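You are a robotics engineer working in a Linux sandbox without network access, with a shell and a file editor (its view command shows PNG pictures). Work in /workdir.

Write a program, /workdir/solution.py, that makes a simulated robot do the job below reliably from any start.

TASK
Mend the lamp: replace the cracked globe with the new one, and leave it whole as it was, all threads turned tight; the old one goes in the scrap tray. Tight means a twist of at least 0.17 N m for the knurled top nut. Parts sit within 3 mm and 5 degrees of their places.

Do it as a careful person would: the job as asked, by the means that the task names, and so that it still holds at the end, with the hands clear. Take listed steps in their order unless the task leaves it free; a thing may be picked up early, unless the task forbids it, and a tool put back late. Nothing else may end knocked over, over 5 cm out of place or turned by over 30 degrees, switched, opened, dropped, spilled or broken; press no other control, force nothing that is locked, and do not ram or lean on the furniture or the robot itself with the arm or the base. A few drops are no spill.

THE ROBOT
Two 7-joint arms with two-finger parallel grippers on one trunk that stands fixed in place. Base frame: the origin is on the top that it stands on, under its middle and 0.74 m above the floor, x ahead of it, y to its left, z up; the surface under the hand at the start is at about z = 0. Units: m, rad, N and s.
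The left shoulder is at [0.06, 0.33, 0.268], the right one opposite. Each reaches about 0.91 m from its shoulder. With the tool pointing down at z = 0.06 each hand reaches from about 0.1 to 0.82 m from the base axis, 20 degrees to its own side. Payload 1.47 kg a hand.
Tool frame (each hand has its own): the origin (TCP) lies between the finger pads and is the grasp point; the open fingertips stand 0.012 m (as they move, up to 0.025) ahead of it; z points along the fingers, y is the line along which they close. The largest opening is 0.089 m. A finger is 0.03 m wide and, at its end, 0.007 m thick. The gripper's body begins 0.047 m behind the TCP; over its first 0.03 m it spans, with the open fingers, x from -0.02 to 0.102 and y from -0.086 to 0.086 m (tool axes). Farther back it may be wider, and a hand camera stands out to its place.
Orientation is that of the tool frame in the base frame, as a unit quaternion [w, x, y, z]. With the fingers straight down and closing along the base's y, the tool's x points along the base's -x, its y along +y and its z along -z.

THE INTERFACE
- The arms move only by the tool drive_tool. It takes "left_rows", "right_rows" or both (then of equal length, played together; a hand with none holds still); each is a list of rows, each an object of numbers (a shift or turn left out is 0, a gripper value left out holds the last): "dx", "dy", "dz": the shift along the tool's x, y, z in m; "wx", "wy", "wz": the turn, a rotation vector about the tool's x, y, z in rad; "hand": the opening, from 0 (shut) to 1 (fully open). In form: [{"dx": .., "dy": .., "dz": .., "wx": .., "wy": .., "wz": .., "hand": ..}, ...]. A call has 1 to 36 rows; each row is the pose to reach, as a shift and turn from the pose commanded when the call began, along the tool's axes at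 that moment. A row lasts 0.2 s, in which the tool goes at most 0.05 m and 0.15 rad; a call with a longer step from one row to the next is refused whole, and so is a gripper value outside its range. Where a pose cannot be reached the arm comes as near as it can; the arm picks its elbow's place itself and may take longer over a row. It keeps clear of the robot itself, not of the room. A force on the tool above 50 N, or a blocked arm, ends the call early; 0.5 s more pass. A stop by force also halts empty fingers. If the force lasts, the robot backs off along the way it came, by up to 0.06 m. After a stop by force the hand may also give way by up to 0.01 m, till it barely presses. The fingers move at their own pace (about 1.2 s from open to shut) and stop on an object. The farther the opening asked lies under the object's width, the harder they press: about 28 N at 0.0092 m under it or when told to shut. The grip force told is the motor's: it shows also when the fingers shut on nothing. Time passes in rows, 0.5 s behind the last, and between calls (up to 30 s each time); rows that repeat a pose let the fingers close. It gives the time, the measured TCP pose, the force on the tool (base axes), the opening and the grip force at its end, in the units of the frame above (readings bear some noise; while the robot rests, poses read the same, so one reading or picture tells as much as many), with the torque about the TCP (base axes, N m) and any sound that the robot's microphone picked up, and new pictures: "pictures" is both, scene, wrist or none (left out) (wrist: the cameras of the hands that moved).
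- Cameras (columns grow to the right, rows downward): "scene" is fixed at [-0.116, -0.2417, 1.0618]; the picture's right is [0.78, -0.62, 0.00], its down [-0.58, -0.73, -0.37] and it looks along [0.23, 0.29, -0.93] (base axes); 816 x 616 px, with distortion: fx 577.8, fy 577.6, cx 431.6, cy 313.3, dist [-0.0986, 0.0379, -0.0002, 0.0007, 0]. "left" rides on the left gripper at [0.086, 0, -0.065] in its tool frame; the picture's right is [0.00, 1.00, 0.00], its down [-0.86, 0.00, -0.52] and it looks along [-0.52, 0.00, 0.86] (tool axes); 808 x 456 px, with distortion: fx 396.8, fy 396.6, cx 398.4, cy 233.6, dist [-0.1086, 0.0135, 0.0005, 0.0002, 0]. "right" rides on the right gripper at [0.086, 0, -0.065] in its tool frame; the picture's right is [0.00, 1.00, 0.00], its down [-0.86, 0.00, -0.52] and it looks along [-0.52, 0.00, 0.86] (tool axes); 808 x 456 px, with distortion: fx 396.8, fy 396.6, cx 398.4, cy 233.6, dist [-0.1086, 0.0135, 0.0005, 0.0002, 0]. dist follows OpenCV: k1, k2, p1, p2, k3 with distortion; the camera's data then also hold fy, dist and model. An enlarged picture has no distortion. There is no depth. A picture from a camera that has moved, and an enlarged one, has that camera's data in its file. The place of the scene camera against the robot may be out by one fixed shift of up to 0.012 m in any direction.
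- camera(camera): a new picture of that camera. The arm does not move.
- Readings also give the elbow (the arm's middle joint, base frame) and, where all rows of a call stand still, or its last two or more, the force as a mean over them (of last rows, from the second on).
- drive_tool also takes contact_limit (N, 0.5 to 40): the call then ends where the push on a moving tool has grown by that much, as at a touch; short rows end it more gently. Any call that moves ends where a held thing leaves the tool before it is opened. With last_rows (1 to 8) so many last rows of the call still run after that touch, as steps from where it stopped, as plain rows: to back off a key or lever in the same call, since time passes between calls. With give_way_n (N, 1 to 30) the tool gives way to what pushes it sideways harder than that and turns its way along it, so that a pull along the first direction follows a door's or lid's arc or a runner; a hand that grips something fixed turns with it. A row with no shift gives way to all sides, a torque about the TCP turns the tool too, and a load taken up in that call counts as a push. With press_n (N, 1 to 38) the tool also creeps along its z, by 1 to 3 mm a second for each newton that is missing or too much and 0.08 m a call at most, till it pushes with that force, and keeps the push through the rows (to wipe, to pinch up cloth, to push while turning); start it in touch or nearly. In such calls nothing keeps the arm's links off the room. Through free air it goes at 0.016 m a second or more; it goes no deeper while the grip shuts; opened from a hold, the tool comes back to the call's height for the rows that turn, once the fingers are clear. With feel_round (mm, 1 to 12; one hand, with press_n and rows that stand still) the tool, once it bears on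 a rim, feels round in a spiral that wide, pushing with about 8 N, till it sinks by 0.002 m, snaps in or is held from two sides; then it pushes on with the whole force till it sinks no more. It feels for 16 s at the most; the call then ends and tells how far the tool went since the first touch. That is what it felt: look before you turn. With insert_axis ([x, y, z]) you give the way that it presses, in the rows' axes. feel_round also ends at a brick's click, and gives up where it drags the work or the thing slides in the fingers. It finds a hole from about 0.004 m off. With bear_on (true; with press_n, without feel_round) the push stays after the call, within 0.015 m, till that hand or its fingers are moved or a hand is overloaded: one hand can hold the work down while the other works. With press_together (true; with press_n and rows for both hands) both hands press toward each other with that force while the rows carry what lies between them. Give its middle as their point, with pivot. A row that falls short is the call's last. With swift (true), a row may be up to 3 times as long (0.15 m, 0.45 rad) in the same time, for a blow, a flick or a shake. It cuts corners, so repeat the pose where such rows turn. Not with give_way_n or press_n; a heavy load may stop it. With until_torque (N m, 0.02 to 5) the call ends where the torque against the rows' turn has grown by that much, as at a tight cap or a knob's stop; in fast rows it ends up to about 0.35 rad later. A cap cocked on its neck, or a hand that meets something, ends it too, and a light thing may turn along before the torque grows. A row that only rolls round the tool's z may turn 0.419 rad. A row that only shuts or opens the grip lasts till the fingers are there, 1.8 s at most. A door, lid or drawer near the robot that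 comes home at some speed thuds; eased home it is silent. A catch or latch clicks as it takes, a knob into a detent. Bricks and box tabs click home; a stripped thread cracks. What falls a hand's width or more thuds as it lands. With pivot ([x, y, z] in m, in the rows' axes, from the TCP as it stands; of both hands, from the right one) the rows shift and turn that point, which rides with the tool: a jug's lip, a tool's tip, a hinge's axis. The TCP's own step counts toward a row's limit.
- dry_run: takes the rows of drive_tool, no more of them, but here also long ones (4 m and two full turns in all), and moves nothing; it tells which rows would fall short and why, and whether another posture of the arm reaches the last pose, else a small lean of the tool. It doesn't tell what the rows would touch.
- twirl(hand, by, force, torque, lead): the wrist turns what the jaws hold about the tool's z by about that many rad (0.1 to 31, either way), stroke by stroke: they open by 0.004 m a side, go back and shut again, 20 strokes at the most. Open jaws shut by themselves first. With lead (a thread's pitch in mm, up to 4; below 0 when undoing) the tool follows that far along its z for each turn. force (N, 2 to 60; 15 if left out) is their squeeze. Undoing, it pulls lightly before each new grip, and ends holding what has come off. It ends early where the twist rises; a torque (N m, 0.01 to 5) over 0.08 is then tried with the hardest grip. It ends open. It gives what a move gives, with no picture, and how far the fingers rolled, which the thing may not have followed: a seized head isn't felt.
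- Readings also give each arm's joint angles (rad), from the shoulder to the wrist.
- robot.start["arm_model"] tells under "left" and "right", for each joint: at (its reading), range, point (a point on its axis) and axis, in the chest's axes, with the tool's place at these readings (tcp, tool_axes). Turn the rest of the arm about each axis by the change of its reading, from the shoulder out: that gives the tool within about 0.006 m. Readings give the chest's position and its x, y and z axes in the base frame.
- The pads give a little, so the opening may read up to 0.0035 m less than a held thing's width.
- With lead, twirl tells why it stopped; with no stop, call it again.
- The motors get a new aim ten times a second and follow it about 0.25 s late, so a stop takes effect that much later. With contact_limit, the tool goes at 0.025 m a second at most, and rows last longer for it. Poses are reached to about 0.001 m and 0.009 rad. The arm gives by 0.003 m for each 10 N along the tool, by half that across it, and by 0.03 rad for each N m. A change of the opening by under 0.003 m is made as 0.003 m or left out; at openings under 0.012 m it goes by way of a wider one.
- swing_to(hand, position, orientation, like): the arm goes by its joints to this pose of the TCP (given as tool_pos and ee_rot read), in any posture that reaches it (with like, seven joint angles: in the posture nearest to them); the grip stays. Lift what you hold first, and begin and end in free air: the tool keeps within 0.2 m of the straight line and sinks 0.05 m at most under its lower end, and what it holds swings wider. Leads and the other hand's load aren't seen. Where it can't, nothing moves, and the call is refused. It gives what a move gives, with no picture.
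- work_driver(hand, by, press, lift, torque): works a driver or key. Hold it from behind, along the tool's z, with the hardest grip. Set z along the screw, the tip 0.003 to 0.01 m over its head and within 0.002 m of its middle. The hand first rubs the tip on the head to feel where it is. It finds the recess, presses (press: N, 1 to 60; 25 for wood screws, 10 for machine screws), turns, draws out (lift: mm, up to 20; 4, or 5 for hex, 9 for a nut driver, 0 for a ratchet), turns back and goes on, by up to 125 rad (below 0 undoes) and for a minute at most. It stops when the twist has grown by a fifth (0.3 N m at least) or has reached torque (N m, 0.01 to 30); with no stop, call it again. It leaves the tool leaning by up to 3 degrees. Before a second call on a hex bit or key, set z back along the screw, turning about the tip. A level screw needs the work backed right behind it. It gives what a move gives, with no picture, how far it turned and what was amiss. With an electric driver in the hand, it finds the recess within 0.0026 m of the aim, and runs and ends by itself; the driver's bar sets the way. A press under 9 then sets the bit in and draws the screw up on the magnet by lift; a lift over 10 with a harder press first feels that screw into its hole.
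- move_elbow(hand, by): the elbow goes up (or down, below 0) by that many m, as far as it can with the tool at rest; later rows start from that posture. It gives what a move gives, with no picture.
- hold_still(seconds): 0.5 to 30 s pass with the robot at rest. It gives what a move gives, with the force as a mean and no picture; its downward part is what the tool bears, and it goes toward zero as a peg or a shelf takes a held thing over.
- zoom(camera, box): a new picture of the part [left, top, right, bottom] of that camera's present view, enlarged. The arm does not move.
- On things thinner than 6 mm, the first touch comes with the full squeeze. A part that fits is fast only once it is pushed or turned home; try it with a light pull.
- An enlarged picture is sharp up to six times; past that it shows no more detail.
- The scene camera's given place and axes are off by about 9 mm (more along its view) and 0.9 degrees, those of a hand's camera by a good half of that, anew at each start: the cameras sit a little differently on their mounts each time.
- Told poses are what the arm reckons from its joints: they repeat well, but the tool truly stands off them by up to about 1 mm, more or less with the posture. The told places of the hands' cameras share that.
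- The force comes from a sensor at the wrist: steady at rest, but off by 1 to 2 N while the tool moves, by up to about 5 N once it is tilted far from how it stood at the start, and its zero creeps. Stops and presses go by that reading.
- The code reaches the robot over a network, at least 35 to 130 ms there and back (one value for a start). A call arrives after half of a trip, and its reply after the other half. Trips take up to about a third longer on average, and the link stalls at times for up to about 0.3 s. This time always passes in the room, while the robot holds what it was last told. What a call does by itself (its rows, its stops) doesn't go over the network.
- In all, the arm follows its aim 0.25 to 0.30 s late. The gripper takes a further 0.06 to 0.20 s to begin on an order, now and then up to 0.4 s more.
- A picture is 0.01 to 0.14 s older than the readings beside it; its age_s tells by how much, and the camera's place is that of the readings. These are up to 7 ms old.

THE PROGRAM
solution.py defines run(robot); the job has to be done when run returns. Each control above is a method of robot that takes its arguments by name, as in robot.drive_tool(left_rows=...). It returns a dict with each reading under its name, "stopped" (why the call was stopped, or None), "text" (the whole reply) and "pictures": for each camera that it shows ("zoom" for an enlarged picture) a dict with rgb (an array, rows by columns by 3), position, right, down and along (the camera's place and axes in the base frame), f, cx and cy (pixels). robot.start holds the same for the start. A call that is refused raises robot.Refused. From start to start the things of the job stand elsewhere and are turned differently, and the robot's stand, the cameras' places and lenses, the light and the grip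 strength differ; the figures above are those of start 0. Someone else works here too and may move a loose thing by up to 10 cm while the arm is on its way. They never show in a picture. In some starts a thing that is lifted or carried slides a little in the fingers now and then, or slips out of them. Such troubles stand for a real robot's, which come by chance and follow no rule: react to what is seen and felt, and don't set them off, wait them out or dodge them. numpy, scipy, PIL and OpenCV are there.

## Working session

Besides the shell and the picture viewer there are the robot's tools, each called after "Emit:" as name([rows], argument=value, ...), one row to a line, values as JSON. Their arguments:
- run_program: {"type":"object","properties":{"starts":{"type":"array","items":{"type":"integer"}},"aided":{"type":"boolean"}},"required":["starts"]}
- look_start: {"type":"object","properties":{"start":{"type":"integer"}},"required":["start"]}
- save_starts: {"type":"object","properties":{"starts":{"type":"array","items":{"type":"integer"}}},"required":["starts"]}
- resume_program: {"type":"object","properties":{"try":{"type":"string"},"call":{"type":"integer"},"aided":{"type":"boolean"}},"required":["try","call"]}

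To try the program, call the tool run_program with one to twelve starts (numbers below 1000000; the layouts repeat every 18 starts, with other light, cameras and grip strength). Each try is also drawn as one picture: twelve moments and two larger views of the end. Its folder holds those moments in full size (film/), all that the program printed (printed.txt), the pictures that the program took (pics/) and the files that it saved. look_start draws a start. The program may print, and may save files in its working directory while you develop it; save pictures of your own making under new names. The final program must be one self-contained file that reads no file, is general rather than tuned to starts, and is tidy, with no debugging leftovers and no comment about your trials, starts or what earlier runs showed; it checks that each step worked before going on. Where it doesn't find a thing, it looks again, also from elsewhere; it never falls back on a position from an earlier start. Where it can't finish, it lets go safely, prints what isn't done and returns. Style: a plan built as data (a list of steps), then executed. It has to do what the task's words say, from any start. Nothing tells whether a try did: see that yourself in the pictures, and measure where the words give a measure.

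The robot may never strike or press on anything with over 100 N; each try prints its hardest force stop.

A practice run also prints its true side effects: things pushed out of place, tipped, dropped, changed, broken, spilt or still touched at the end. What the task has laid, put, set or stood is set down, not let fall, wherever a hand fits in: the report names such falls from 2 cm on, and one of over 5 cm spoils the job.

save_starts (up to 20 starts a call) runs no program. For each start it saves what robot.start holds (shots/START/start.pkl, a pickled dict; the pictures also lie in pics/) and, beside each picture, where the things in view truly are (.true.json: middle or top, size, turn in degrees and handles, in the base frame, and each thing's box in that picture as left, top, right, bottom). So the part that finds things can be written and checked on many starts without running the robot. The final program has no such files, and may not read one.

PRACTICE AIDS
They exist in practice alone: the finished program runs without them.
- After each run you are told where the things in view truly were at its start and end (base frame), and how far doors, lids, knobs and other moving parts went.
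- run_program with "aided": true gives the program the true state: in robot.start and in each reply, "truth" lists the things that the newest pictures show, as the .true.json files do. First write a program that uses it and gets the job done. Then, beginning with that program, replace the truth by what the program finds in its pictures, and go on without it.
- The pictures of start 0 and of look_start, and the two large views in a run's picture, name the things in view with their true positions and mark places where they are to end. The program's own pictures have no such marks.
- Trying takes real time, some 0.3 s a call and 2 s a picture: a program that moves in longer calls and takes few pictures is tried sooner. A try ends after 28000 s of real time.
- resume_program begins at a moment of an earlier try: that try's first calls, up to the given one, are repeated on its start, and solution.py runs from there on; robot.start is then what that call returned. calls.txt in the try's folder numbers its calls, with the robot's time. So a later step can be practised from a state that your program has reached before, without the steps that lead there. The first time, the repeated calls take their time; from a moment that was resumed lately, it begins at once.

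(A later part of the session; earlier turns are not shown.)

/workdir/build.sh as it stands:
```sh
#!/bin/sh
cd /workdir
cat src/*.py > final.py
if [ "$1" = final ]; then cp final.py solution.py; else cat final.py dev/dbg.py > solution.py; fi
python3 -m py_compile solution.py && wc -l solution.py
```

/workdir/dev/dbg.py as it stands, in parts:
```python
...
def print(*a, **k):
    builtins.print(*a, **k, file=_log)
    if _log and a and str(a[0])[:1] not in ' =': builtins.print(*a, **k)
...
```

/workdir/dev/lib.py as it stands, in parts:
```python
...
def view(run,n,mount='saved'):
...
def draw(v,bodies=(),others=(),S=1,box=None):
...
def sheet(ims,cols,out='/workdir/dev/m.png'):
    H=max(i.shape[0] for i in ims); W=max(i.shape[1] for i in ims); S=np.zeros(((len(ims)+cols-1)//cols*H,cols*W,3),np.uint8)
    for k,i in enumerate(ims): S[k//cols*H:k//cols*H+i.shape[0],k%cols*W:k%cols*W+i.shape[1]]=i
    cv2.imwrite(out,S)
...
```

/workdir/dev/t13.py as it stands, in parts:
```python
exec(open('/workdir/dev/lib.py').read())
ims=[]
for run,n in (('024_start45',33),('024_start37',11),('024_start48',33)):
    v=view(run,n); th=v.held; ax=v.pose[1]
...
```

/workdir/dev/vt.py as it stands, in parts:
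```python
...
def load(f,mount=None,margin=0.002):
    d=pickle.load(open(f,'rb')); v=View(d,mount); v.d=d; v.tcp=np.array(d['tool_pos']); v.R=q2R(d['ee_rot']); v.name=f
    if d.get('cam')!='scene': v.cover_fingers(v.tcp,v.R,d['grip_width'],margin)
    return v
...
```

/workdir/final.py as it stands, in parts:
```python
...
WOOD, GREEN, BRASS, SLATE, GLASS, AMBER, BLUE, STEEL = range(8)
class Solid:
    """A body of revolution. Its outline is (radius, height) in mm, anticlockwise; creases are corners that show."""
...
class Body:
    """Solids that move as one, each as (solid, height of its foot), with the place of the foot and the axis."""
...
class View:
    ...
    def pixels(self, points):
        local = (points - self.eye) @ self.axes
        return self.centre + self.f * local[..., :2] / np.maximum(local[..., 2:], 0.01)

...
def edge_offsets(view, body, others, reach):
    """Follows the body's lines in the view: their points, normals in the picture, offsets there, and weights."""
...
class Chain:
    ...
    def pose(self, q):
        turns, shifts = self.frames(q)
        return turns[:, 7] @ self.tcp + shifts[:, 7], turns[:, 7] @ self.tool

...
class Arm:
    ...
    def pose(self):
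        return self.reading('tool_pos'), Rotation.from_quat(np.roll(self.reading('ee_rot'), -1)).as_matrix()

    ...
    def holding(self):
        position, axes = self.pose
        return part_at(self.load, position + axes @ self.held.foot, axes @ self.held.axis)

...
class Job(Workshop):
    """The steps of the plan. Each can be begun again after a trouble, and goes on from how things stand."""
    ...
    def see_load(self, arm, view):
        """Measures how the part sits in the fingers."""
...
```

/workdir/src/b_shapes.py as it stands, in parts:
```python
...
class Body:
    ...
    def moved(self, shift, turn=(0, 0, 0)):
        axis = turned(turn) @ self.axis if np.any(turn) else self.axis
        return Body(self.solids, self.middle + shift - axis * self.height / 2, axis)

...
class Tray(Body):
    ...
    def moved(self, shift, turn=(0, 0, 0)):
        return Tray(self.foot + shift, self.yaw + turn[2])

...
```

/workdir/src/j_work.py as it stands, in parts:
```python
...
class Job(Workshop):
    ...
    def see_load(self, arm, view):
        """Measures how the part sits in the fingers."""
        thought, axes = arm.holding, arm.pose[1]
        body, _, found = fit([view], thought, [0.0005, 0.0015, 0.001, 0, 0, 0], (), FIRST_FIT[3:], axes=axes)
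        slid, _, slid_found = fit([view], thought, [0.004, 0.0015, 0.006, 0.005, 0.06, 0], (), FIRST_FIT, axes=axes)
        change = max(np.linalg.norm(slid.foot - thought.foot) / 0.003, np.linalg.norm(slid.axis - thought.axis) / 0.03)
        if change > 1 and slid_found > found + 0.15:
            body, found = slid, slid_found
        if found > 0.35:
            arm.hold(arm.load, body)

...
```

```bash
cd /workdir; cat dev/lib.py; cat src/c_vision.py; ls dev; grep -h "fit nut" runs/024_start*/log.txt runs/03[45]*/log.txt | head -60
```

```text
import sys,glob,json,os
exec(open('/workdir/final.py').read()); exec(open('/workdir/dev/dbg.py').read().split("_call = Arm.call")[0])
import types
_mod = sys.modules['lampdev'] = types.ModuleType('lampdev')
for _c in (Job, Arm, Chain, Body, Tray, View, Room): _c.__module__ = 'lampdev'; setattr(_mod, _c.__name__, _c)
_solids = [TANK, GALLERY, ROD, NEW_GLOBE, OLD_GLOBE, SHADE, COWL, NUT]
def state(f):
    class U(pickle.Unpickler):
        def persistent_load(s, i): return None if i == 'robot' else _solids[i]
    return U(open(glob.glob(f)[0],'rb')).load()[0]
def view(run,n,mount='saved'):
    d=pickle.load(open(glob.glob(f'/workdir/runs/{run}*/view_{n:03d}.pkl')[0],'rb')); v=View(d['picture'],d['mount'] if isinstance(mount,str) else mount)
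    for k in ('clear','roomy'): setattr(v,k,np.unpackbits(d[k])[:v.clear.size].reshape(v.clear.shape))
    v.d=d; v.number=n
    if d['camera']!='scene':
        v.pose,v.width,v.q,v.load,h=d['arms'][d['camera']]
        v.held=v.load and part_at(v.load,v.pose[0]+v.pose[1]@h[0],v.pose[1]@h[1])
    if 'lamp' in d['things']: v.lamp=lamp_with(d['stack'],d['things']['lamp'][0])
    return v
def draw(v,bodies=(),others=(),S=1,box=None):
    im=cv2.resize(np.clip(v.tones**2-4,0,255).astype(np.uint8)[:,:,::-1],None,fx=S,fy=S,interpolation=cv2.INTER_CUBIC)
    cv2.drawContours(im,cv2.findContours(cv2.resize(v.clear,None,fx=S,fy=S,interpolation=0),cv2.RETR_LIST,1)[0],-1,(255,128,0),1)
    for b in bodies:
        p,n,o,w=edge_offsets(v,b,[x for x in others if x is not b],1.5)
        for u,oo,ww in zip(v.pixels(p),o,w):
            cv2.circle(im,tuple(np.round(((u+.5)*S-.5)*8).astype(int)),8,(0,255,0) if abs(oo)<0.7 and ww>.3 else (0,0,255),-1,shift=3)
    im=im if box is None else im[box[1]*S:box[3]*S,box[0]*S:box[2]*S].copy()
    cv2.putText(im,str(v.number),(5,20),0,.7,(255,255,255),2); return im
def sheet(ims,cols,out='/workdir/dev/m.png'):
    H=max(i.shape[0] for i in ims); W=max(i.shape[1] for i in ims); S=np.zeros(((len(ims)+cols-1)//cols*H,cols*W,3),np.uint8)
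    for k,i in enumerate(ims): S[k//cols*H:k//cols*H+i.shape[0],k%cols*W:k%cols*W+i.shape[1]]=i
    cv2.imwrite(out,S)
def topview(job,S=5):
    room=job.room; h=((room.clutter<0)*GRID[...,2]).max(2)
    im=np.zeros(h.shape+(3,),np.uint8); im[room.bare>0]=(40,90,130); im[h>0]=np.stack([h[h>0]*600+60]*3,-1); im[abs(room.trust-.02)<.008]=(0,200,200)
    im=cv2.resize(im,None,fx=S,fy=S,interpolation=0)
    P=lambda p: tuple(int(x) for x in ((np.array(p)[:2]-GRID[0,0,0,:2])/CELL*S+S/2)[::-1])
    for b in job.things.values(): cv2.circle(im,P(b.foot),int(b.radius/CELL*S),(0,255,0),1)
    for b in ([.06,.33],[.06,-.33],[0,0]): cv2.circle(im,P(b),int(.057/CELL*S),(255,0,0),1)
    return im[15*S:110*S,20*S:140*S]

# ---------------------------------------------------------------- pictures

def colour_maps(rgb):
    """For each colour of the job, how surely each pixel has it (0 to 1), judged against the bench's wood."""
    red, green, blue = np.log(cv2.GaussianBlur(rgb, (0, 0), 0.8) + 4).transpose(2, 0, 1)
    a, b = red - green, blue - green
    wood = np.array([0.125, -0.17, np.log(110)])
    for spread in (0.09, 0.06, 0.06):
        near = (np.hypot(a - wood[0], b - wood[1]) < spread) & (green > np.log(55))
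        if near.mean() > 0.02:
            wood = np.array([np.median(x[near]) for x in (a, b, green)])
    a, b, light = a - wood[0], b - wood[1], green - wood[2]
    cool, tint = 0.8 * b - 0.6 * a, 0.8 * a + 0.6 * b
    tint = cv2.GaussianBlur(tint.astype(np.float32), (0, 0), 0.8)
    grey = ramp(abs(tint + 0.01), 0.08, 0.04)
    maps = {
        WOOD: ramp(cool - 0.08 * light, 0.11, 0.07) * ramp(cool, -0.30, -0.20) * ramp(abs(tint), 0.06, 0.035),
        GREEN: ramp(tint, -0.10, -0.18) * ramp(cool, 0.10, 0.18),
        BRASS: ramp(tint, -0.03, -0.055) * ramp(abs(tint + 0.03 - 0.43 * cool), 0.10, 0.06) * ramp(cool, 0.05, 0.0),
        SLATE: grey * ramp(cool, 0.14, 0.20) * ramp(light, -1.9, -1.5) * ramp(light, 0.25, 0.05),
        GLASS: ramp(abs(tint + 0.2 * cool), 0.032, 0.016) * ramp(cool, 0.06, 0.11) * ramp(light, 0.06, 0.16),
        AMBER: ramp(cool, -0.04, -0.12) * ramp(light, -0.1, -0.3) * ramp(tint, 0.08, 0.04),
        BLUE: grey * ramp(cool, 0.22, 0.27) * ramp(cool, 0.46, 0.40),
        STEEL: grey * ramp(cool, 0.08, 0.14) * ramp(light, -0.2, 0.1),
    }
    return {colour: share.astype(np.float32) for colour, share in maps.items()}


class View:
    """A picture freed of distortion, with the camera's place and a mask of where the room shows in it."""

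    def __init__(self, picture, mount=None):
        rgb = np.asarray(picture['rgb'], np.float32)
        lens = np.array([[picture['f'], 0, picture['cx']], [0, picture.get('fy', picture['f']), picture['cy']],
                         [0, 0, 1.0]])
        self.size = (rgb.shape[1] + 60, rgb.shape[0] + 30)
        self.f, self.centre = picture['f'], np.array([picture['cx'] + 30, picture['cy'] + 15])
        plain = np.array([[self.f, 0, self.centre[0]], [0, self.f, self.centre[1]], [0, 0, 1.0]])
        dist = np.array(picture.get('dist', [0] * 5), float)
        source = cv2.initUndistortRectifyMap(lens, dist, None, plain, self.size, cv2.CV_32FC1)
        inside = cv2.remap(np.ones(rgb.shape[:2], np.uint8), *source, cv2.INTER_NEAREST)
        self.clear, self.roomy = cv2.erode(inside, np.ones((5, 5), np.uint8)), np.ones_like(inside)
        rgb = np.maximum(cv2.remap(rgb, *source, cv2.INTER_CUBIC), 0)
        self.colours, self.tones = colour_maps(rgb), np.sqrt(rgb + 4)
        self.told_eye = np.array(picture['position'], float)
        told_axes = np.array([picture[key] for key in ('right', 'down', 'along')], float).T
        self.told_axes = Rotation.from_matrix(told_axes).as_matrix()
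        self.remount(mount)

    def remount(self, mount):
        """Corrects the told place by a shift and a turn in the camera's axes, if these are known."""
        self.doubt, mount = (0.02, np.zeros(6)) if mount is None else (0.004, mount)
        self.eye = self.told_eye + self.told_axes @ mount[:3]
        self.axes = self.told_axes @ turned(mount[3:])

    def depth(self, points):
        return (points - self.eye) @ self.axes[:, 2]

    def pixels(self, points):
        local = (points - self.eye) @ self.axes
        return self.centre + self.f * local[..., :2] / np.maximum(local[..., 2:], 0.01)

    def place(self, pixels, height):
        """Where the rays through these pixels come to that height."""
        flat = (np.asarray(pixels, float) - self.centre) / self.f
        way = np.concatenate([flat, np.ones(flat.shape[:-1] + (1,))], -1) @ self.axes.T
        return self.eye + way * (height - self.eye[2]) / np.minimum(way[..., 2:], -1e-3)

    def sample(self, image, pixels):
        flat = np.clip(pixels, -9, 3000).astype(np.float32).reshape(-1, pixels.shape[-2], 2)
        return cv2.remap(image, flat, None, cv2.INTER_LINEAR).reshape(pixels.shape[:-1] + image.shape[2:])

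    def fill(self, image, points, value, corner=0, zoom=1):
        pixels = (np.clip(self.pixels(points), -9000, 9000) - corner) * zoom
        cv2.fillConvexPoly(image, cv2.convexHull(np.round(pixels * 8).astype(np.int32)), int(value), shift=3)

    def cover_balls(self, centres, radii, within=np.inf):
        """Marks where the robot shows; only what is nearer than within hides the things looked for."""
        for centre, radius, depth in zip(centres, radii, self.depth(centres)):
            if depth > radius:
                outline = centre + radius * CIRCLE @ frame_of(unit(centre - self.eye))[:, :2].T
                self.fill(self.clear if depth < within else self.roomy, outline, 0)

    def cover_body(self, body):
        for _, points in body.patches():
            self.fill(self.clear, body.middle + 1.1 * (points - body.middle), 0)

    def cover_fingers(self, tcp, axes, width, margin):
        tip, inner = fingertip(width) + margin, width / 2 - margin / 2
        finger = [(inner, tip), (inner + 0.009 + margin, tip), (inner + 0.015 + margin, tip - 0.016),
                  (inner + 0.024 + margin, tip - 0.05), (inner, tip - 0.05)]
        lever = [(inner + 0.004, tip - 0.042), (inner + 0.026 + margin, tip - 0.034), (0.086, -0.05), (0.012, -0.05)]
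        for side, corners in itertools.product((-1, 1), (finger, lever)):
            points = [(x * (0.015 + margin), side * y, z) for x in (-1, 1) for y, z in corners]
            self.fill(self.clear, tcp + np.array(points) @ axes.T, 0)


def edge_offsets(view, body, others, reach):
    """Follows the body's lines in the view: their points, normals in the picture, offsets there, and weights."""
    points, tangents, outward, colours = body.edges(view.eye)
    pixels = view.pixels(points)
    keep = view.sample(view.clear, pixels[None])[0] > 0
    for other in [body] + others:
        keep[keep] = ~other.hides(points[keep], view.eye)
    points, pixels, colours = points[keep], pixels[keep], colours[keep]
    if len(points) == 0:
        return points, pixels, np.zeros(0), np.zeros(0)
    along = unit(view.pixels(points + 1e-4 * tangents[keep]) - pixels + 1e-9)
    normal = along[:, ::-1] * [1, -1]
    normal *= np.sign(np.sum(normal * (view.pixels(points + 0.01 * outward[keep]) - pixels), 1, keepdims=True) + 1e-9)
    step = max(0.5, reach / 12)
    run = np.arange(-20, 21) * step
    grid = pixels[:, None, None] + normal[:, None, None] * run[:, None, None] \
        + along[:, None, None] * np.array([-1.5, 0, 1.5])[:, None]
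    if reach > 3:
        share = np.zeros(grid.shape[:2])
        for colour in set(colours):
            share[colours == colour] = view.sample(view.colours[colour], grid[colours == colour]).mean(2)
        strength = ndimage.correlate1d(share, np.r_[np.ones(6), 0, -np.ones(6)] / 6, axis=1)
    else:
        tones = view.sample(view.tones, grid).mean(2)
        slope = ndimage.gaussian_filter1d(tones, 1.5, axis=1, order=1) / step
        hue = slope - slope.mean(2, keepdims=True)
        strength = np.sqrt(np.sum(slope ** 2 + 8 * hue ** 2, 2)) / 1.5
    usable = ndimage.minimum_filter1d(view.sample(view.clear, grid).min(2), 5, axis=1)
    best = 1 + np.argmax((strength * usable * np.exp(-0.5 * (run / reach) ** 2))[:, 1:-1], 1)
    low, top, high = (strength[np.arange(len(best)), best + k] for k in (-1, 0, 1))
    offset = run[best] + step * np.clip((high - low) / (2 * np.maximum(2 * top - low - high, 1e-6)), -1, 1)
    return points, normal, offset, ramp(top, 0.15, 0.6) * usable[np.arange(len(best)), best]


def fit(views, body, slack, others=(), reaches=(8, 5, 2.5, 2, 1.5), mount=None, axes=np.eye(3)):
    """Fits a body's lines to the views; slack says how far it may shift along and turn about the axes.
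    With a mount, that is fitted too. Returns the body, the mount and the share of its lines that were found."""
    prior = np.r_[np.maximum(slack, 1e-6), np.array([0.007] * 3 + [0.008] * 3) * (1e-5 if mount is None else 1),
                  np.full(3 * len(views), 0.0004 if len(views) > 1 else 1e-6)]
    state = np.zeros(len(prior))
    if mount is not None:
        state[6:12] = mount
    for reach in reaches:
        rows, offsets, weights = [], [], []
        for k, view in enumerate(views):
            if mount is not None:
                view.remount(state[6:12])
            posed = body.moved(axes @ (state[:3] + state[12 + 3 * k:15 + 3 * k]), axes @ state[3:6])
            points, normal, offset, weight = edge_offsets(view, posed, list(others), reach)
            local = (points - view.eye) @ view.axes
            pull = view.f / local[:, 2:] * np.c_[normal, -np.sum(normal * local[:, :2], 1) / local[:, 2]]
            row = np.zeros((len(points), len(prior)))
            row[:, :3] = row[:, 12 + 3 * k:15 + 3 * k] = pull @ view.axes.T @ axes
            row[:, 3:6] = np.cross((points - posed.middle) @ axes, row[:, :3])
            row[:, 6:9], row[:, 9:12] = -pull, np.cross(pull, local)
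            rows.append(row), offsets.append(offset), weights.append(weight)
        rows, offsets, weights = (np.concatenate(x) for x in (rows, offsets, weights))
        change = np.zeros(len(prior))
        for scale in np.array([1.0, 0.6, 0.4, 0.3, 0.3]) * reach:
            trust = weights / (1 + ((offsets - rows @ change) / scale) ** 2) ** 2 / (1.5 + scale) ** 2
            change = np.linalg.solve(rows.T * trust @ rows + np.diag(prior ** -2.0),
                                     rows.T * trust @ offsets - state / prior ** 2)
        state += change
    found = np.sum((weights > 0.3) & (abs(offsets - rows @ change) < 1.0)) / max(len(offsets), 25)
    return body.moved(axes @ state[:3], axes @ state[3:6]), state[6:12], found
a.py
ba0.py
caps.py
col.py
cols.pkl
dbg.py
ed.py
ex1.py
ex2.py
ex3.py
ex4.py
ex5.py
ex6.py
ex7.py
ex8.py
exp1.py
exp10.py
exp2.py
exp3.py
exp4.py
exp5.py
exp6.py
exp7.py
exp8.py
exp9.py
expc.py
hull.pkl
hull.py
hull2.py
hull3.py
hull_f.py
k1.py
k2.py
lib.py
log.sh
m.png
m2.png
mont.py
o1.txt
o2.txt
prof.py
rect.py
resume.txt
sheet0.png
sheet1.png
sheet2.png
sim.py
src_v1
summ.py
summ2.py
t1.py
t10.py
t11.py
t12.py
t13.py
t2.py
t3.py
t4.py
t5.py
t6.py
t7.py
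t8.py
t9.py
tw.py
vt.py
xl.py
    fit nut v[11] foot[289.8 -75.4 313.3] d[-0.1 0.8 -0.3] tilt[3 -3] found 0.42
    fit nut v[11] foot[289.0 -73.2 312.8] d[-1.9 -0.3 0.2] tilt[21 -19] found 0.75
    fit nut v[11] foot[545.1 -120.0 312.8] d[-0.0 -0.1 0.1] tilt[-2 -2] found 0.42
    fit nut v[11] foot[542.5 -119.8 310.6] d[-2.3 -0.2 2.3] tilt[25 -4] found 0.84
    fit nut v[31] foot[546.8 -119.7 0.0] d[1.2 0.2 0.0] tilt[-0 -0] found 0.90
    fit nut v[32] foot[546.5 -120.5 0.0] d[-0.3 -0.8 0.0] tilt[-0 -0] found 0.97
    fit nut v[33] foot[429.0 -204.9 244.8] d[-0.1 -0.5 -0.3] tilt[-1 2] found 0.56
    fit nut v[33] foot[428.0 -206.3 243.6] d[-1.6 -0.4 0.9] tilt[15 19] found 0.80
    fit nut v[11] foot[290.0 -224.6 152.6] d[-0.1 -0.1 -0.4] tilt[1 -2] found 0.28
    fit nut v[11] foot[287.9 -226.1 150.9] d[-2.6 -0.1 1.3] tilt[0 -2] found 0.84
    fit nut v[31] foot[290.9 -225.3 0.0] d[0.5 0.0 0.0] tilt[0 -0] found 0.93
    fit nut v[32] foot[290.7 -225.2 -0.0] d[-0.2 0.0 -0.0] tilt[0 -0] found 0.92
    fit nut v[33] foot[117.8 -151.0 244.8] d[-0.1 -0.1 -0.4] tilt[-0 -0] found 0.43
    fit nut v[33] foot[115.2 -151.6 242.3] d[-2.8 0.0 2.1] tilt[6 1] found 0.90
    fit nut v[11] foot[349.1 420.0 312.6] d[-0.0 -0.0 -0.2] tilt[3 0] found 0.51
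    fit nut v[11] foot[349.5 418.4 311.1] d[-1.5 -0.1 1.3] tilt[-3 18] found 0.84
    fit nut v[31] foot[349.9 421.1 0.0] d[-0.7 1.1 0.0] tilt[-0 0] found 0.93
    fit nut v[32] foot[350.2 420.0 0.0] d[0.4 -1.2 0.0] tilt[-0 0] found 0.91
    fit nut v[33] foot[428.0 289.7 244.2] d[-0.0 -0.5 -0.0] tilt[-0 -0] found 0.41
    fit nut v[33] foot[430.0 288.0 241.4] d[-2.5 -0.4 2.8] tilt[-10 9] found 0.87
    fit nut v[11] foot[259.4 30.0 312.9] d[-0.0 -0.6 0.1] tilt[-1 2] found 0.68
    fit nut v[11] foot[260.4 30.7 311.8] d[-1.1 -0.6 1.2] tilt[-9 -3] found 0.64
    fit nut v[31] foot[261.2 29.6 0.0] d[-0.1 -0.3 0.0] tilt[-0 -0] found 0.87
    fit nut v[32] foot[261.9 30.1 0.0] d[0.7 0.5 0.0] tilt[-0 -0] found 0.87
    fit nut v[33] foot[79.7 154.6 245.0] d[0.1 -1.1 0.4] tilt[2 -1] found 0.71
    fit nut v[33] foot[80.8 155.4 243.6] d[-1.2 -0.9 1.8] tilt[-7 -7] found 0.84
    fit nut v[11] foot[365.2 -30.1 312.7] d[0.1 -0.2 0.5] tilt[0 3] found 0.45
    fit nut v[11] foot[365.3 -27.8 311.1] d[-1.9 -0.2 2.1] tilt[-1 -26] found 0.79
    fit nut v[15] foot[350.0 420.6 0.0] d[-0.6 0.5 0.0] tilt[0 -0] found 1.00
    fit nut v[16] foot[350.6 420.4 0.0] d[0.6 -0.2 0.0] tilt[-0 -0] found 1.00
    fit nut v[17] foot[408.5 294.4 245.3] d[-0.2 -0.0 -0.6] tilt[-2 2] found 0.44
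    fit nut v[17] foot[407.0 293.8 244.3] d[-1.6 -0.1 0.4] tilt[21 12] found 0.74
    fit nut v[28] foot[350.0 420.5 0.0] d[-0.6 0.5 0.0] tilt[-0 -0] found 0.98
    fit nut v[29] foot[350.5 420.2 0.0] d[0.5 -0.3 -0.0] tilt[-0 -0] found 0.96
    fit nut v[30] foot[408.4 293.6 244.9] d[-0.2 0.3 -0.4] tilt[-4 -3] found 0.37
    fit nut v[30] foot[406.8 293.0 243.7] d[-1.7 0.2 0.8] tilt[19 7] found 0.76
```

```bash
cd /workdir; ./build.sh; cat > dev/n1.py <<'E'
exec(open('/workdir/dev/lib.py').read())
ims=[]
for run,n in [('024_start37',33),('024_start41',33),('024_start45',33),('024_start48',33),('034',17),('035',30)]:
    v=view(run,n); c=v.pixels(v.held.middle).astype(int)
    im=draw(v,[v.held],S=5,box=(c[0]-62,c[1]-55,c[0]+62,c[1]+55)); cv2.putText(im,f'w{v.width*1e3:.1f}',(60,20),0,.7,(255,255,255),2); ims.append(im)
sheet(ims,3)
E
python3 dev/n1.py
```

```text
1577 solution.py
```

View /workdir/dev/m.png

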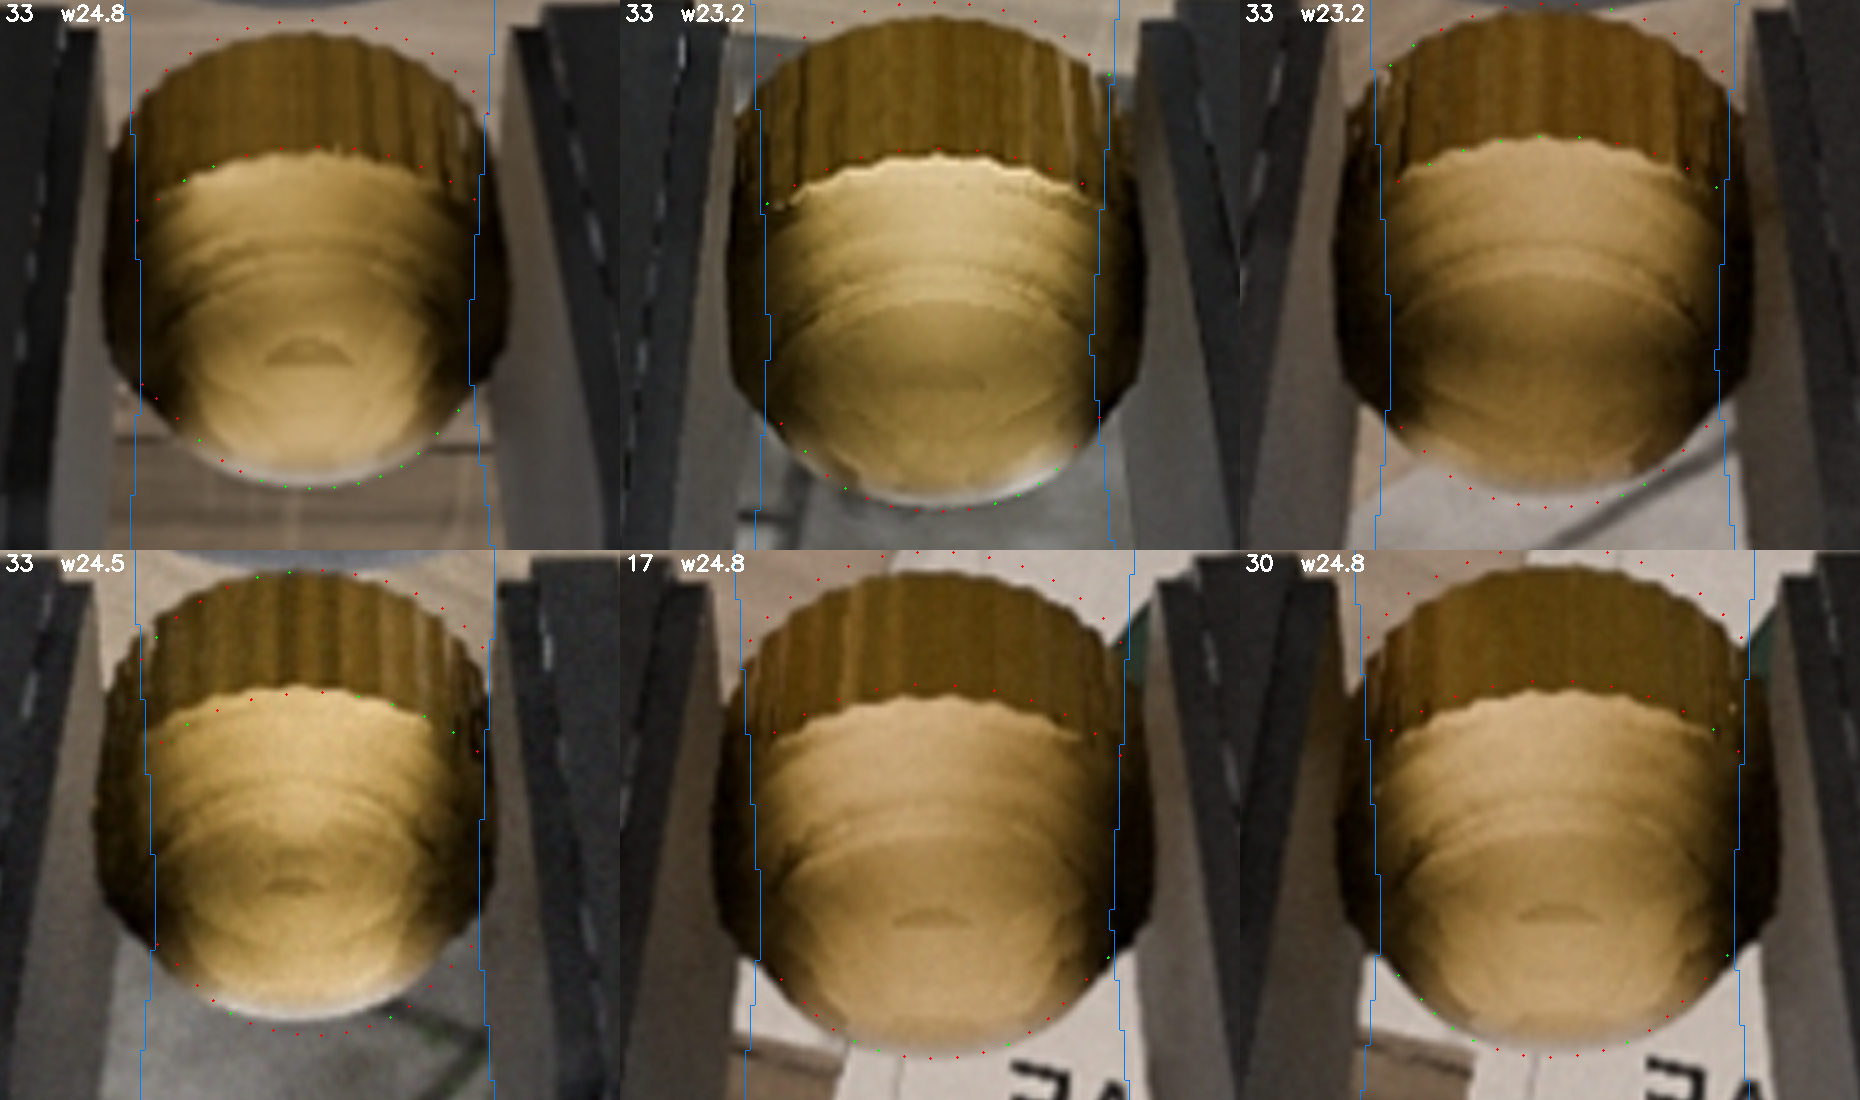

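```bash
cd /workdir; cat > dev/n2.py <<'E'
exec(open('/workdir/dev/lib.py').read())
from scipy.optimize import minimize
H=[view(r,n) for r,n in [('024_start37',33),('024_start41',33),('024_start45',33),('024_start48',33),('034',17),('035',30),('024_start37',11),('024_start41',11),('024_start45',11),('024_start48',11),('024_start36',11),('024_start49',11)]]
H=[v for v in H if v.load=='top nut']
def solid(p): return Solid(BRASS,[(0,p[0]),(p[1],p[0]),(p[2],p[3]),(p[4],p[5]),(0,p[5])],(2,))
# residuals per ring
for p in ([0,12.2,12.3,11.7,7.3,19],[0.8,12.0,12.1,11.7,7.2,18.8]):
  print(p)
  for v in H:
    b=Body([(solid(p),0)],v.held.foot,v.held.axis)
    pts,nrm,off,w=edge_offsets(v,b,[],3.0)
    h=(pts-b.foot)@b.axis*1e3; s=''
    for z in (p[0],p[3],p[5]):
        k=(abs(h-z)<.05)&(w>.3); s+=f'  z{z}: n{k.sum():2d} {np.median(off[k]) if k.any() else 0:5.1f}'
    print(s, f'w{v.width*1e3:.1f}', np.round((v.held.foot-v.pose[0])@v.pose[1]*1e3,1))
E
python3 dev/n2.py
```

```text
[0, 12.2, 12.3, 11.7, 7.3, 19]
  z0: n15  -2.5  z11.7: n13  -1.0  z19: n10  -0.3 w24.8 [-0.3 -0.  26.8]
  z0: n13  -3.0  z11.7: n10  -1.4  z19: n11  -0.7 w23.2 [-0.4  0.  26.8]
  z0: n12  -1.9  z11.7: n10  -0.1  z19: n10  -2.0 w23.2 [-0.4  0.  26.8]
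  z0: n14  -1.0  z11.7: n11   0.8  z19: n10  -2.8 w24.5 [-0.1  0.  26.8]
  z0: n14  -3.7  z11.7: n11  -2.3  z19: n11   0.6 w24.8 [ 0.2  0.  26.8]
  z0: n14  -3.5  z11.7: n11  -1.8  z19: n11  -0.6 w24.8 [ 0.5 -0.  26.8]
  z0: n14  -2.4  z11.7: n11  -0.1  z19: n10  -1.5 w24.8 [-0.   0.  26.8]
  z0: n13  -4.0  z11.7: n10  -3.7  z19: n11   1.4 w23.2 [ 0.  -0.  26.8]
  z0: n12  -1.9  z11.7: n10  -0.2  z19: n10  -0.4 w23.2 [-0.   0.  26.8]
  z0: n14  -2.5  z11.7: n11  -0.1  z19: n10  -1.3 w24.5 [-0.  -0.  26.8]
  z0: n12  -4.5  z11.7: n10  -3.3  z19: n11  -0.2 w23.2 [ 0.  -0.  26.8]
  z0: n14  -1.5  z11.7: n10   1.8  z19: n11  -3.3 w24.3 [ 0.   0.  26.8]
[0.8, 12.0, 12.1, 11.7, 7.2, 18.8]
  z0.8: n14  -0.5  z11.7: n13  -0.5  z18.8: n10   0.5 w24.8 [-0.3 -0.  26.8]
  z0.8: n13  -0.7  z11.7: n10  -0.8  z18.8: n11   0.1 w23.2 [-0.4  0.  26.8]
  z0.8: n12   0.2  z11.7: n10   0.5  z18.8: n10  -1.3 w23.2 [-0.4  0.  26.8]
  z0.8: n14   0.7  z11.7: n11   1.3  z18.8: n10  -2.1 w24.5 [-0.1  0.  26.8]
  z0.8: n14  -1.6  z11.7: n12  -1.6  z18.8: n10   0.9 w24.8 [ 0.2  0.  26.8]
  z0.8: n14  -1.6  z11.7: n11  -1.1  z18.8: n11   0.2 w24.8 [ 0.5 -0.  26.8]
  z0.8: n14  -0.4  z11.7: n11   0.5  z18.8: n10  -0.7 w24.8 [-0.   0.  26.8]
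  z0.8: n12  -2.0  z11.7: n11  -3.1  z18.8: n11   0.2 w23.2 [ 0.  -0.  26.8]
  z0.8: n13   0.1  z11.7: n10   0.5  z18.8: n10   0.4 w23.2 [-0.   0.  26.8]
  z0.8: n14  -0.6  z11.7: n11  -0.1  z18.8: n10  -0.6 w24.5 [-0.  -0.  26.8]
  z0.8: n13  -2.6  z11.7: n10  -2.8  z18.8: n11   0.5 w23.2 [ 0.  -0.  26.8]
  z0.8: n14   0.9  z11.7: n10   2.4  z18.8: n11  -2.4 w24.3 [ 0.   0.  26.8]
```

```bash
cd /workdir; cat dev/ed.py; sed -i 's/^NUT = Solid.*/NUT = Solid(BRASS, [(0, 0), (11, 0), (12, 1), (12.05, 11.7), (7.1, 18.8), (0, 18.8)], (3,))/' src/b_shapes.py; ./build.sh; cat > dev/n3.py <<'E'
exec(open('/workdir/dev/lib.py').read())
import re
class A:
    def hold(s,n,b): s.holding=b
for part in ['top nut','cowl','shade','cracked globe','new globe']:
  H=[]
  for run in ['024_start37','024_start41','024_start45','024_start48']:
    for f in sorted(glob.glob(f'/workdir/runs/{run}/view_*.pkl')):
        d=pickle.load(open(f,'rb'))
        if d['camera']!='scene' and d['arms'][d['camera']][3]==part: H.append(view(run,int(f[-7:-4])))
  print(part,len(H))
  for dx,dz,tilt in [(0,0,0),(0,3,0),(0,6,0),(3,0,0),(-3,0,0),(2,4,0),(0,0,.1),(0,3,-.15)]:
    out=[]
    for v in H:
        a=A(); a.pose=v.pose; a.load=part; R=v.pose[1]
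        a.holding=v.held.moved(-R@[dx/1e3,0,dz/1e3],R@[0,tilt,0]); Job.see_load(None,a,v)
        e=(a.holding.foot-v.held.foot)@R*1e3; out.append(f'{e[0]:4.1f},{e[2]:4.1f}'+(f'/{np.linalg.norm(a.holding.axis-v.held.axis):.2f}' if tilt else ''))
    print('  ',dx,dz,tilt,'|',*out,sep='  ')
E
OMP_NUM_THREADS=1 python3 dev/n3.py
```

```text
def sub(f,a,b,n=1):
    f='/workdir/src/'+[x for x in __import__('os').listdir('/workdir/src') if x.startswith(f)][0]
    s=open(f).read(); assert s.count(a)>=1,(f,a); open(f,'w').write(s.replace(a,b,n))
def between(f,a,b,new):
    f='/workdir/src/'+[x for x in __import__('os').listdir('/workdir/src') if x.startswith(f)][0]
    s=open(f).read(); i=s.index(a); j=s.index(b,i) if b else len(s); open(f,'w').write(s[:i]+new+s[j:])
1577 solution.py
top nut 8
    0  0  0  |  -0.0, 0.1   0.0,-0.2  -0.1,-0.6  -0.1,-0.1   0.1, 0.1   0.1, 0.3   0.0, 0.0   0.1, 0.5
    0  3  0  |  -0.3, 0.3  -0.0,-3.0  -0.0,-3.0   0.0,-3.0   0.0,-3.0   0.0, 0.5   0.0,-3.0   0.0,-3.0
    0  6  0  |  -0.1,-0.1   0.8,-1.3   0.5,-1.2   0.1,-0.2   1.0,-1.2   0.3, 0.0   0.6,-0.8   1.4,-0.9
    3  0  0  |  -2.9, 3.9  -3.0,-0.0  -3.0,-0.0  -3.0,-0.0  -3.0, 0.0  -3.0,-0.0   0.1,-0.2   0.5, 0.1
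    -3  0  0  |  -0.1,-0.0   3.0,-0.0   3.0, 0.0   3.0,-0.0   3.0,-0.0   2.8,-1.1   3.0,-0.0   2.9,-0.5
    2  4  0  |  -0.5, 0.5   0.3,-0.6  -1.2, 1.0  -0.1, 0.1  -0.1, 0.4  -0.1, 0.6   0.2,-0.4   1.1,-0.4
    0  0  0.1  |   0.9, 0.1/0.10   0.9,-0.3/0.10   0.9,-0.1/0.10   0.9,-0.2/0.10   1.0,-0.1/0.10   1.1, 0.4/0.10   1.0, 0.0/0.10   1.1, 0.4/0.10
    0  3  -0.15  |  -1.4,-3.1/0.15  -1.4,-3.1/0.15  -1.9, 0.1/0.15  -1.4,-3.1/0.15  -1.4,-3.1/0.15  -1.3,-2.7/0.15  -1.4,-3.1/0.15  -1.4,-3.1/0.15
cowl 8
    0  0  0  |  -0.1,-0.1  -0.4,-0.5  -0.1,-0.2  -0.2,-0.7  -0.0, 0.2   0.2, 0.7  -0.3,-0.1   0.2, 0.4
    0  3  0  |   0.4,-0.7   0.4,-1.8   0.3,-0.8   0.1,-1.1  -0.2, 0.3   0.2, 0.7  -0.9, 0.6   0.6,-0.2
    0  6  0  |  -0.1,-0.0  -0.7,-0.2  -0.3,-0.1  -0.2,-0.7  -0.2, 0.2   0.3, 0.6  -0.9, 0.6   0.2, 0.3
    3  0  0  |  -3.0, 0.0  -2.6, 1.5  -3.0,-0.0  -3.0,-0.0  -3.0, 0.0   0.2, 0.7  -2.5, 1.9   0.1, 0.5
    -3  0  0  |  -0.1,-0.0  -0.7,-0.2  -0.3,-0.1  -0.2,-0.7  -0.2, 0.2   3.0,-0.0  -0.9, 0.6   2.6,-1.6
    2  4  0  |  -0.2, 0.0  -0.7,-0.1  -0.3,-0.1  -0.3,-0.7  -0.2, 0.3   0.2, 0.7  -1.0, 0.6   0.2, 0.4
    0  0  0.1  |   0.0,-0.1/0.00  -0.6,-0.2/0.00  -0.1,-0.2/0.00  -0.0,-0.8/0.00  -0.0, 0.2/0.00   0.4, 0.6/0.01  -0.8, 0.5/0.01   0.3, 0.3/0.00
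    0  3  -0.15  |  -0.5, 0.3/0.01  -0.9,-2.7/0.15  -1.0,-3.1/0.15  -1.0,-3.1/0.15  -0.5, 0.5/0.02  -0.1, 0.8/0.02  -0.9,-2.4/0.15  -0.1, 0.7/0.02
shade 8
    0  0  0  |  -0.0,-0.1   0.2, 0.1  -0.1, 0.1  -0.1,-0.4  -0.4, 0.0  -0.0,-0.3   1.2, 1.2   0.4, 1.0
    0  3  0  |   0.2,-0.5   0.3,-0.1   0.0,-0.1   0.0,-0.6  -0.8, 0.1   0.2,-0.5   1.6, 0.8   0.5, 0.9
    0  6  0  |   0.1,-0.2   0.2,-0.1  -0.1, 0.0  -0.2,-0.4  -0.8, 0.1  -0.0,-0.4   1.6, 0.8   0.5, 0.9
    3  0  0  |   0.0,-0.2   0.1,-0.1  -3.0,-0.0  -3.0,-0.0  -3.0, 0.0  -3.0,-0.0   1.6, 0.8   0.4, 0.9
    -3  0  0  |   3.0,-0.0   3.0, 0.0  -0.1, 0.1  -0.1,-0.4  -0.8, 0.1  -0.0,-0.4   2.6, 0.0   2.8,-0.8
    2  4  0  |   0.1,-0.2   0.1,-0.1  -0.1, 0.1  -0.2,-0.4  -0.8, 0.1  -0.0,-0.4   1.6, 0.8   0.5, 0.9
    0  0  0.1  |   0.1,-0.2/0.00   0.2,-0.0/0.00  -0.1, 0.1/0.00  -0.1,-0.4/0.00  -0.7, 0.1/0.01  -0.0,-0.4/0.00   1.6, 0.9/0.00   0.5, 0.9/0.00
    0  3  -0.15  |  -0.1,-1.2/0.08  -0.1,-1.1/0.09  -0.1, 0.0/0.00  -0.3,-0.5/0.00  -3.2,-3.2/0.15  -0.1,-0.4/0.00   1.1,-1.2/0.15   0.1,-0.7/0.12
cracked globe 4
    0  0  0  |   0.0, 0.1   0.1,-0.1   0.2, 0.2  -0.1, 0.2
    0  3  0  |  -0.0, 0.0   0.2,-2.2  -0.5, 0.5  -0.0, 1.2
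    0  6  0  |   0.0, 0.0   0.8, 0.3  -0.4, 0.4  -0.0, 1.1
    3  0  0  |  -3.0, 0.0  -3.0, 0.3  -2.9, 0.2  -0.1, 1.2
    -3  0  0  |   3.0,-0.0   3.0,-0.0   3.0,-0.0  -0.2, 0.3
    2  4  0  |  -0.0, 0.0  -4.6, 3.0  -1.4, 0.8  -0.1, 1.2
    0  0  0.1  |   0.1, 1.5/0.05   0.8, 0.5/0.05   0.6, 1.3/0.06   3.9,-0.2/0.10
    0  3  -0.15  |  -6.3, 0.0/0.12  -5.4, 2.5/0.03  -5.1, 0.8/0.08  -5.3, 0.7/0.08
new globe 4
    0  0  0  |   0.4, 0.2  -0.2,-0.1   0.4,-0.1   0.6, 0.9
    0  3  0  |   0.7,-0.1   0.1,-2.3   0.2,-2.5   1.5, 0.3
    0  6  0  |   0.7,-0.1  -0.3,-0.1   0.5,-0.3   1.5, 0.3
    3  0  0  |   0.7,-0.0  -3.0,-0.2   0.5,-0.3   1.4, 0.3
    -3  0  0  |   2.7,-1.2  -0.3,-0.1   3.0, 0.0   2.7,-0.7
    2  4  0  |   0.7,-0.1  -0.3,-0.1   0.5,-0.3   1.5, 0.3
    0  0  0.1  |   0.7,-0.1/0.00  -0.1, 0.6/0.04   0.6,-0.1/0.01   1.5, 1.5/0.04
    0  3  -0.15  |   0.7,-0.1/0.00  -0.3,-1.9/0.08   0.5,-0.4/0.00   1.6,-1.1/0.04
```

```bash
cd /workdir; sed -i 's|np.linalg.norm(slid.foot - thought.foot) / 0.003|np.linalg.norm(slid.foot - thought.foot) / 0.0018|' src/j_work.py; ./build.sh; OMP_NUM_THREADS=1 python3 dev/n3.py | grep -v "0.1  |\|-0.15"; cat dev/sim.py; python3 - <<'E'
import pickle
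s=pickle.load(open('/workdir/shots/0/start.pkl','rb')); print(s['arm_model']['left']['range'], s['arm_model']['right']['range'])
E
```

```text
1577 solution.py
top nut 8
    0  0  0  |  -0.0, 0.1   0.0,-0.2  -0.1,-0.6  -0.1,-0.1   0.1, 0.1   0.1, 0.3   0.0, 0.0   0.1, 0.5
    0  3  0  |  -0.3, 0.3   0.5,-0.8  -0.3,-0.1  -0.0,-0.1   0.8,-1.0   0.0, 0.5   0.4,-0.6   1.2,-0.6
    0  6  0  |  -0.1,-0.1   0.8,-1.3   0.5,-1.2   0.1,-0.2   1.0,-1.2   0.3, 0.0   0.6,-0.8   1.4,-0.9
    3  0  0  |  -2.9, 3.9  -1.9, 2.7  -1.7, 1.4  -1.7, 2.2  -1.2, 2.1  -0.6, 1.2   0.1,-0.2   0.5, 0.1
    -3  0  0  |  -0.1,-0.0   0.7,-1.1   0.6,-1.3   0.2,-0.2   1.0,-1.2   0.2, 0.3   0.7,-0.8   1.4,-0.8
    2  4  0  |  -0.5, 0.5   0.3,-0.6  -1.2, 1.0  -0.1, 0.1  -0.1, 0.4  -0.1, 0.6   0.2,-0.4   1.1,-0.4
cowl 8
    0  0  0  |  -0.1,-0.1  -0.4,-0.5  -0.1,-0.2  -0.2,-0.7  -0.0, 0.2   0.2, 0.7  -0.3,-0.1   0.2, 0.4
    0  3  0  |   0.4,-0.7  -0.7,-0.2   0.3,-0.8   0.1,-1.1  -0.2, 0.3   0.2, 0.7  -0.9, 0.6   0.6,-0.2
    0  6  0  |  -0.1,-0.0  -0.7,-0.2  -0.3,-0.1  -0.2,-0.7  -0.2, 0.2   0.3, 0.6  -0.9, 0.6   0.2, 0.3
    3  0  0  |  -0.3, 0.1  -0.8,-0.1  -0.4,-0.0  -0.3,-0.6  -0.3, 0.3   0.2, 0.7  -1.0, 0.7   0.1, 0.5
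    -3  0  0  |  -0.1,-0.0  -0.7,-0.2  -0.3,-0.1  -0.2,-0.7  -0.2, 0.2   0.3, 0.6  -0.9, 0.6   0.2, 0.3
    2  4  0  |  -0.2, 0.0  -0.7,-0.1  -0.3,-0.1  -0.3,-0.7  -0.2, 0.3   0.2, 0.7  -1.0, 0.6   0.2, 0.4
shade 8
    0  0  0  |  -0.0,-0.1   0.2, 0.1  -0.1, 0.1  -0.1,-0.4  -0.4, 0.0  -0.0,-0.3   1.2, 1.2   0.4, 1.0
    0  3  0  |   0.2,-0.5   0.3,-0.1   0.0,-0.1   0.0,-0.6  -0.8, 0.1   0.2,-0.5   1.6, 0.8   0.5, 0.9
    0  6  0  |   0.1,-0.2   0.2,-0.1  -0.1, 0.0  -0.2,-0.4  -0.8, 0.1  -0.0,-0.4   1.6, 0.8   0.5, 0.9
    3  0  0  |   0.0,-0.2   0.1,-0.1  -0.1, 0.1  -0.2,-0.4  -0.8, 0.1  -0.1,-0.4   1.6, 0.8   0.4, 0.9
    -3  0  0  |   0.1,-0.2   0.2,-0.1  -0.1, 0.1  -0.1,-0.4  -0.8, 0.1  -0.0,-0.4   1.6, 0.8   0.5, 0.9
    2  4  0  |   0.1,-0.2   0.1,-0.1  -0.1, 0.1  -0.2,-0.4  -0.8, 0.1  -0.0,-0.4   1.6, 0.8   0.5, 0.9
cracked globe 4
    0  0  0  |   0.0, 0.1   0.1,-0.1   0.2, 0.2  -0.1, 0.2
    0  3  0  |  -0.0, 0.0   0.2,-2.2  -0.5, 0.5  -0.0, 1.2
    0  6  0  |   0.0, 0.0   0.8, 0.3  -0.4, 0.4  -0.0, 1.1
    3  0  0  |  -0.0, 0.1  -3.0, 0.3  -2.9, 0.2  -0.1, 1.2
    -3  0  0  |   0.0, 0.0   0.7,-0.3   0.2, 0.2  -0.2, 0.3
    2  4  0  |  -0.0, 0.0  -4.6, 3.0  -1.4, 0.8  -0.1, 1.2
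new globe 4
    0  0  0  |   0.4, 0.2  -0.2,-0.1   0.4,-0.1   0.6, 0.9
    0  3  0  |   0.7,-0.1  -0.3,-0.1   0.5,-0.3   1.5, 0.3
    0  6  0  |   0.7,-0.1  -0.3,-0.1   0.5,-0.3   1.5, 0.3
    3  0  0  |   0.7,-0.0  -0.3,-0.1   0.5,-0.3   1.4, 0.3
    -3  0  0  |   0.7,-0.1  -0.3,-0.1   0.5,-0.3   2.7,-0.7
    2  4  0  |   0.7,-0.1  -0.3,-0.1   0.5,-0.3   1.5, 0.3
"""Kinematic dry run of the plan: python3 dev/sim.py START... (start pictures only)"""
import copy
exec(open('/workdir/dev/lib.py').read())
np.set_printoptions(precision=2, suppress=True, linewidth=200)
LAY={**{k:'A' for k in (0,3,10,16,17)},**{k:'B' for k in (1,2,4,6,7,8,11,14,15)},5:'C',9:'D',12:'E',13:'F'}
WALL={'A':(0,.63),'C':(0,.63),'B':(225,.33),'D':(180,.12),'E':(180,.44),'F':(180,.29)}
V='-v' in sys.argv
class Fake:
    class Refused(Exception): pass
    def __init__(s,n,job):
        s.t=0; s.wall=9; s.L=LAY[n%18]; s.gap=9; s.log=[]
        s.ch={a.side:a.chain for a in job.arms}; s.q={a.side:a.posture for a in job.arms}; s.w={k:.089 for k in s.ch}
    def go(s,k,q):
        line=np.linspace(s.q[k],q,12); c,r,l=s.ch[k].bulk(line,finger_balls(.05)); a,d=WALL[s.L]
        w=(d-c[:,l>=2]@[np.cos(np.radians(a)),np.sin(np.radians(a)),0]-r[l>=2]); s.wall=min(s.wall,w.min())
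        if V and w.min()<.02: i,j=np.unravel_index(w.argmin(),w.shape); print('       WALL',w.min().round(3),'at',i,'link',l[l>=2][j],c[i,l>=2][j],line[i])
        o='left' if k=='right' else 'right'; c2,r2,_=s.ch[o].bulk(s.q[o][None],finger_balls(.05)); s.gap=min(s.gap,ball_gap(c[:,l>=2],r[l>=2],c2[0],r2).min())
        s.t+=abs(q-s.q[k]).max()*1.3+.6; s.q[k]=q
    def rep(s):
        out={'stopped':None,'fingers rolled':40.}
        for k in s.ch:
            p,a=s.ch[k].pose(s.q[k][None]); out.update({k+'_tool_pos':p[0],k+'_ee_rot':np.roll(Rotation.from_matrix(a[0]).as_quat(),1),k+'_joint angles':s.q[k],k+'_grip_width':s.w[k]})
        return out
    def swing_to(s,hand,position,orientation,like):
        s.go(hand,np.array(like)); s.log.append(hand[0])
        if V: print('     swing',hand,np.array(position),np.array(like))
        return s.rep()
    def drive_tool(s,left_rows=None,right_rows=None,**o):
        k='left' if left_rows else 'right'; p,a=s.ch[k].pose(s.q[k][None]); q=s.q[k][None]
        for row in left_rows or right_rows:
            m=np.array([row[x] for x in ROW_KEYS]); q,ok=s.ch[k].solve(q,p+a[0]@m[:3],a@turned(m[3:]),rounds=8)
        s.go(k,q[0]); s.w[k]=max(row['hand']*.089,.04); return s.rep()
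    def twirl(s,hand,**o):
        r=s.rep(); r['stopped']='come off'; r[hand+'_gripper_force']=28; return r
_look=Workshop.look
Workshop.look=lambda s,c,focus=None,picture=None: _look(s,c,focus,picture) if picture else None
def _sight(s,arm,name,view=None): s.mounts.setdefault(arm.side,None)
Job.sight=_sight; Job.see_load=lambda *a:None; Job.set_scene_camera=lambda s:None; Job.shut_on=lambda s,a,n:a.set_jaws(0.); Job.comes_free=lambda s,a,w=0:w>0
Job.part_on_lamp=lambda s,v,n,k: part_at(n,s.things['lamp'].foot+PARTS[n].seat*UP)
Job.lower_load=lambda s,a,f,e:(s.bring_load(a,f),0.)[1]
Job.wrench=lambda s,a,st,e:(s.rise(a),[0.25 if st>0 else 0])[1]
for n in ('check_spot','watch'): setattr(Job,n,lambda *a,**k:None)
fit=lambda v,b,*a,**k:(b,None,1.)
_travel=Job.travel
def travel(s,st):
    r=s.robot; r.log.append(f'|{st.cost:.0f}')
    if V: print('   travel',st.arm.side,st.cost,st.arm.load)
    _travel(s,st)
Job.travel=travel
_so=Job.stand_on
def so(s,arm,foot,above): s.robot.log.append(f'@{arm.load[-4:]}({foot[0]*100:.0f},{foot[1]*100:.0f})'); _so(s,arm,foot,above)
Job.stand_on=so

import resource
for N in [int(a) for a in sys.argv[1:] if a!='-v']:
    job=state(sorted(glob.glob(f'/workdir/runs/02[23]_start{N}/state_1_call*.pkl'))[-1])
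    r=Fake(N,job); t=time.process_time(); print(f'--- {N} {r.L}')
    job.robot=r
    for a in job.arms: a.robot=r
    job.views=[]
    Job.__new__=lambda c,*a: job if a else object.__new__(c); Job.__init__=lambda s,r:None
    for k,v in dict(globals().get('FRESH',{})).items(): setattr(job,k,copy.deepcopy(v))
    if PLAN[0][1] is Job.survey: del PLAN[0]
    run(r)
    print(f'  sim {r.t:.0f} cpu {time.process_time()-t:.0f} MB {resource.getrusage(0).ru_maxrss//1024} wall {r.wall:.3f} arms {r.gap:.3f}',''.join(r.log),flush=True)
[[-3.05433, 3.05433], [-2.02458, 2.05949], [-3.05433, 3.05433], [-0.05236, 3.15905], [-3.05433, 3.05433], [-1.65806, 3.10669], [-3.05433, 3.05433]] [[-3.05433, 3.05433], [-2.02458, 2.05949], [-3.05433, 3.05433], [-0.05236, 3.15905], [-3.05433, 3.05433], [-1.65806, 3.10669], [-3.05433, 3.05433]]
```

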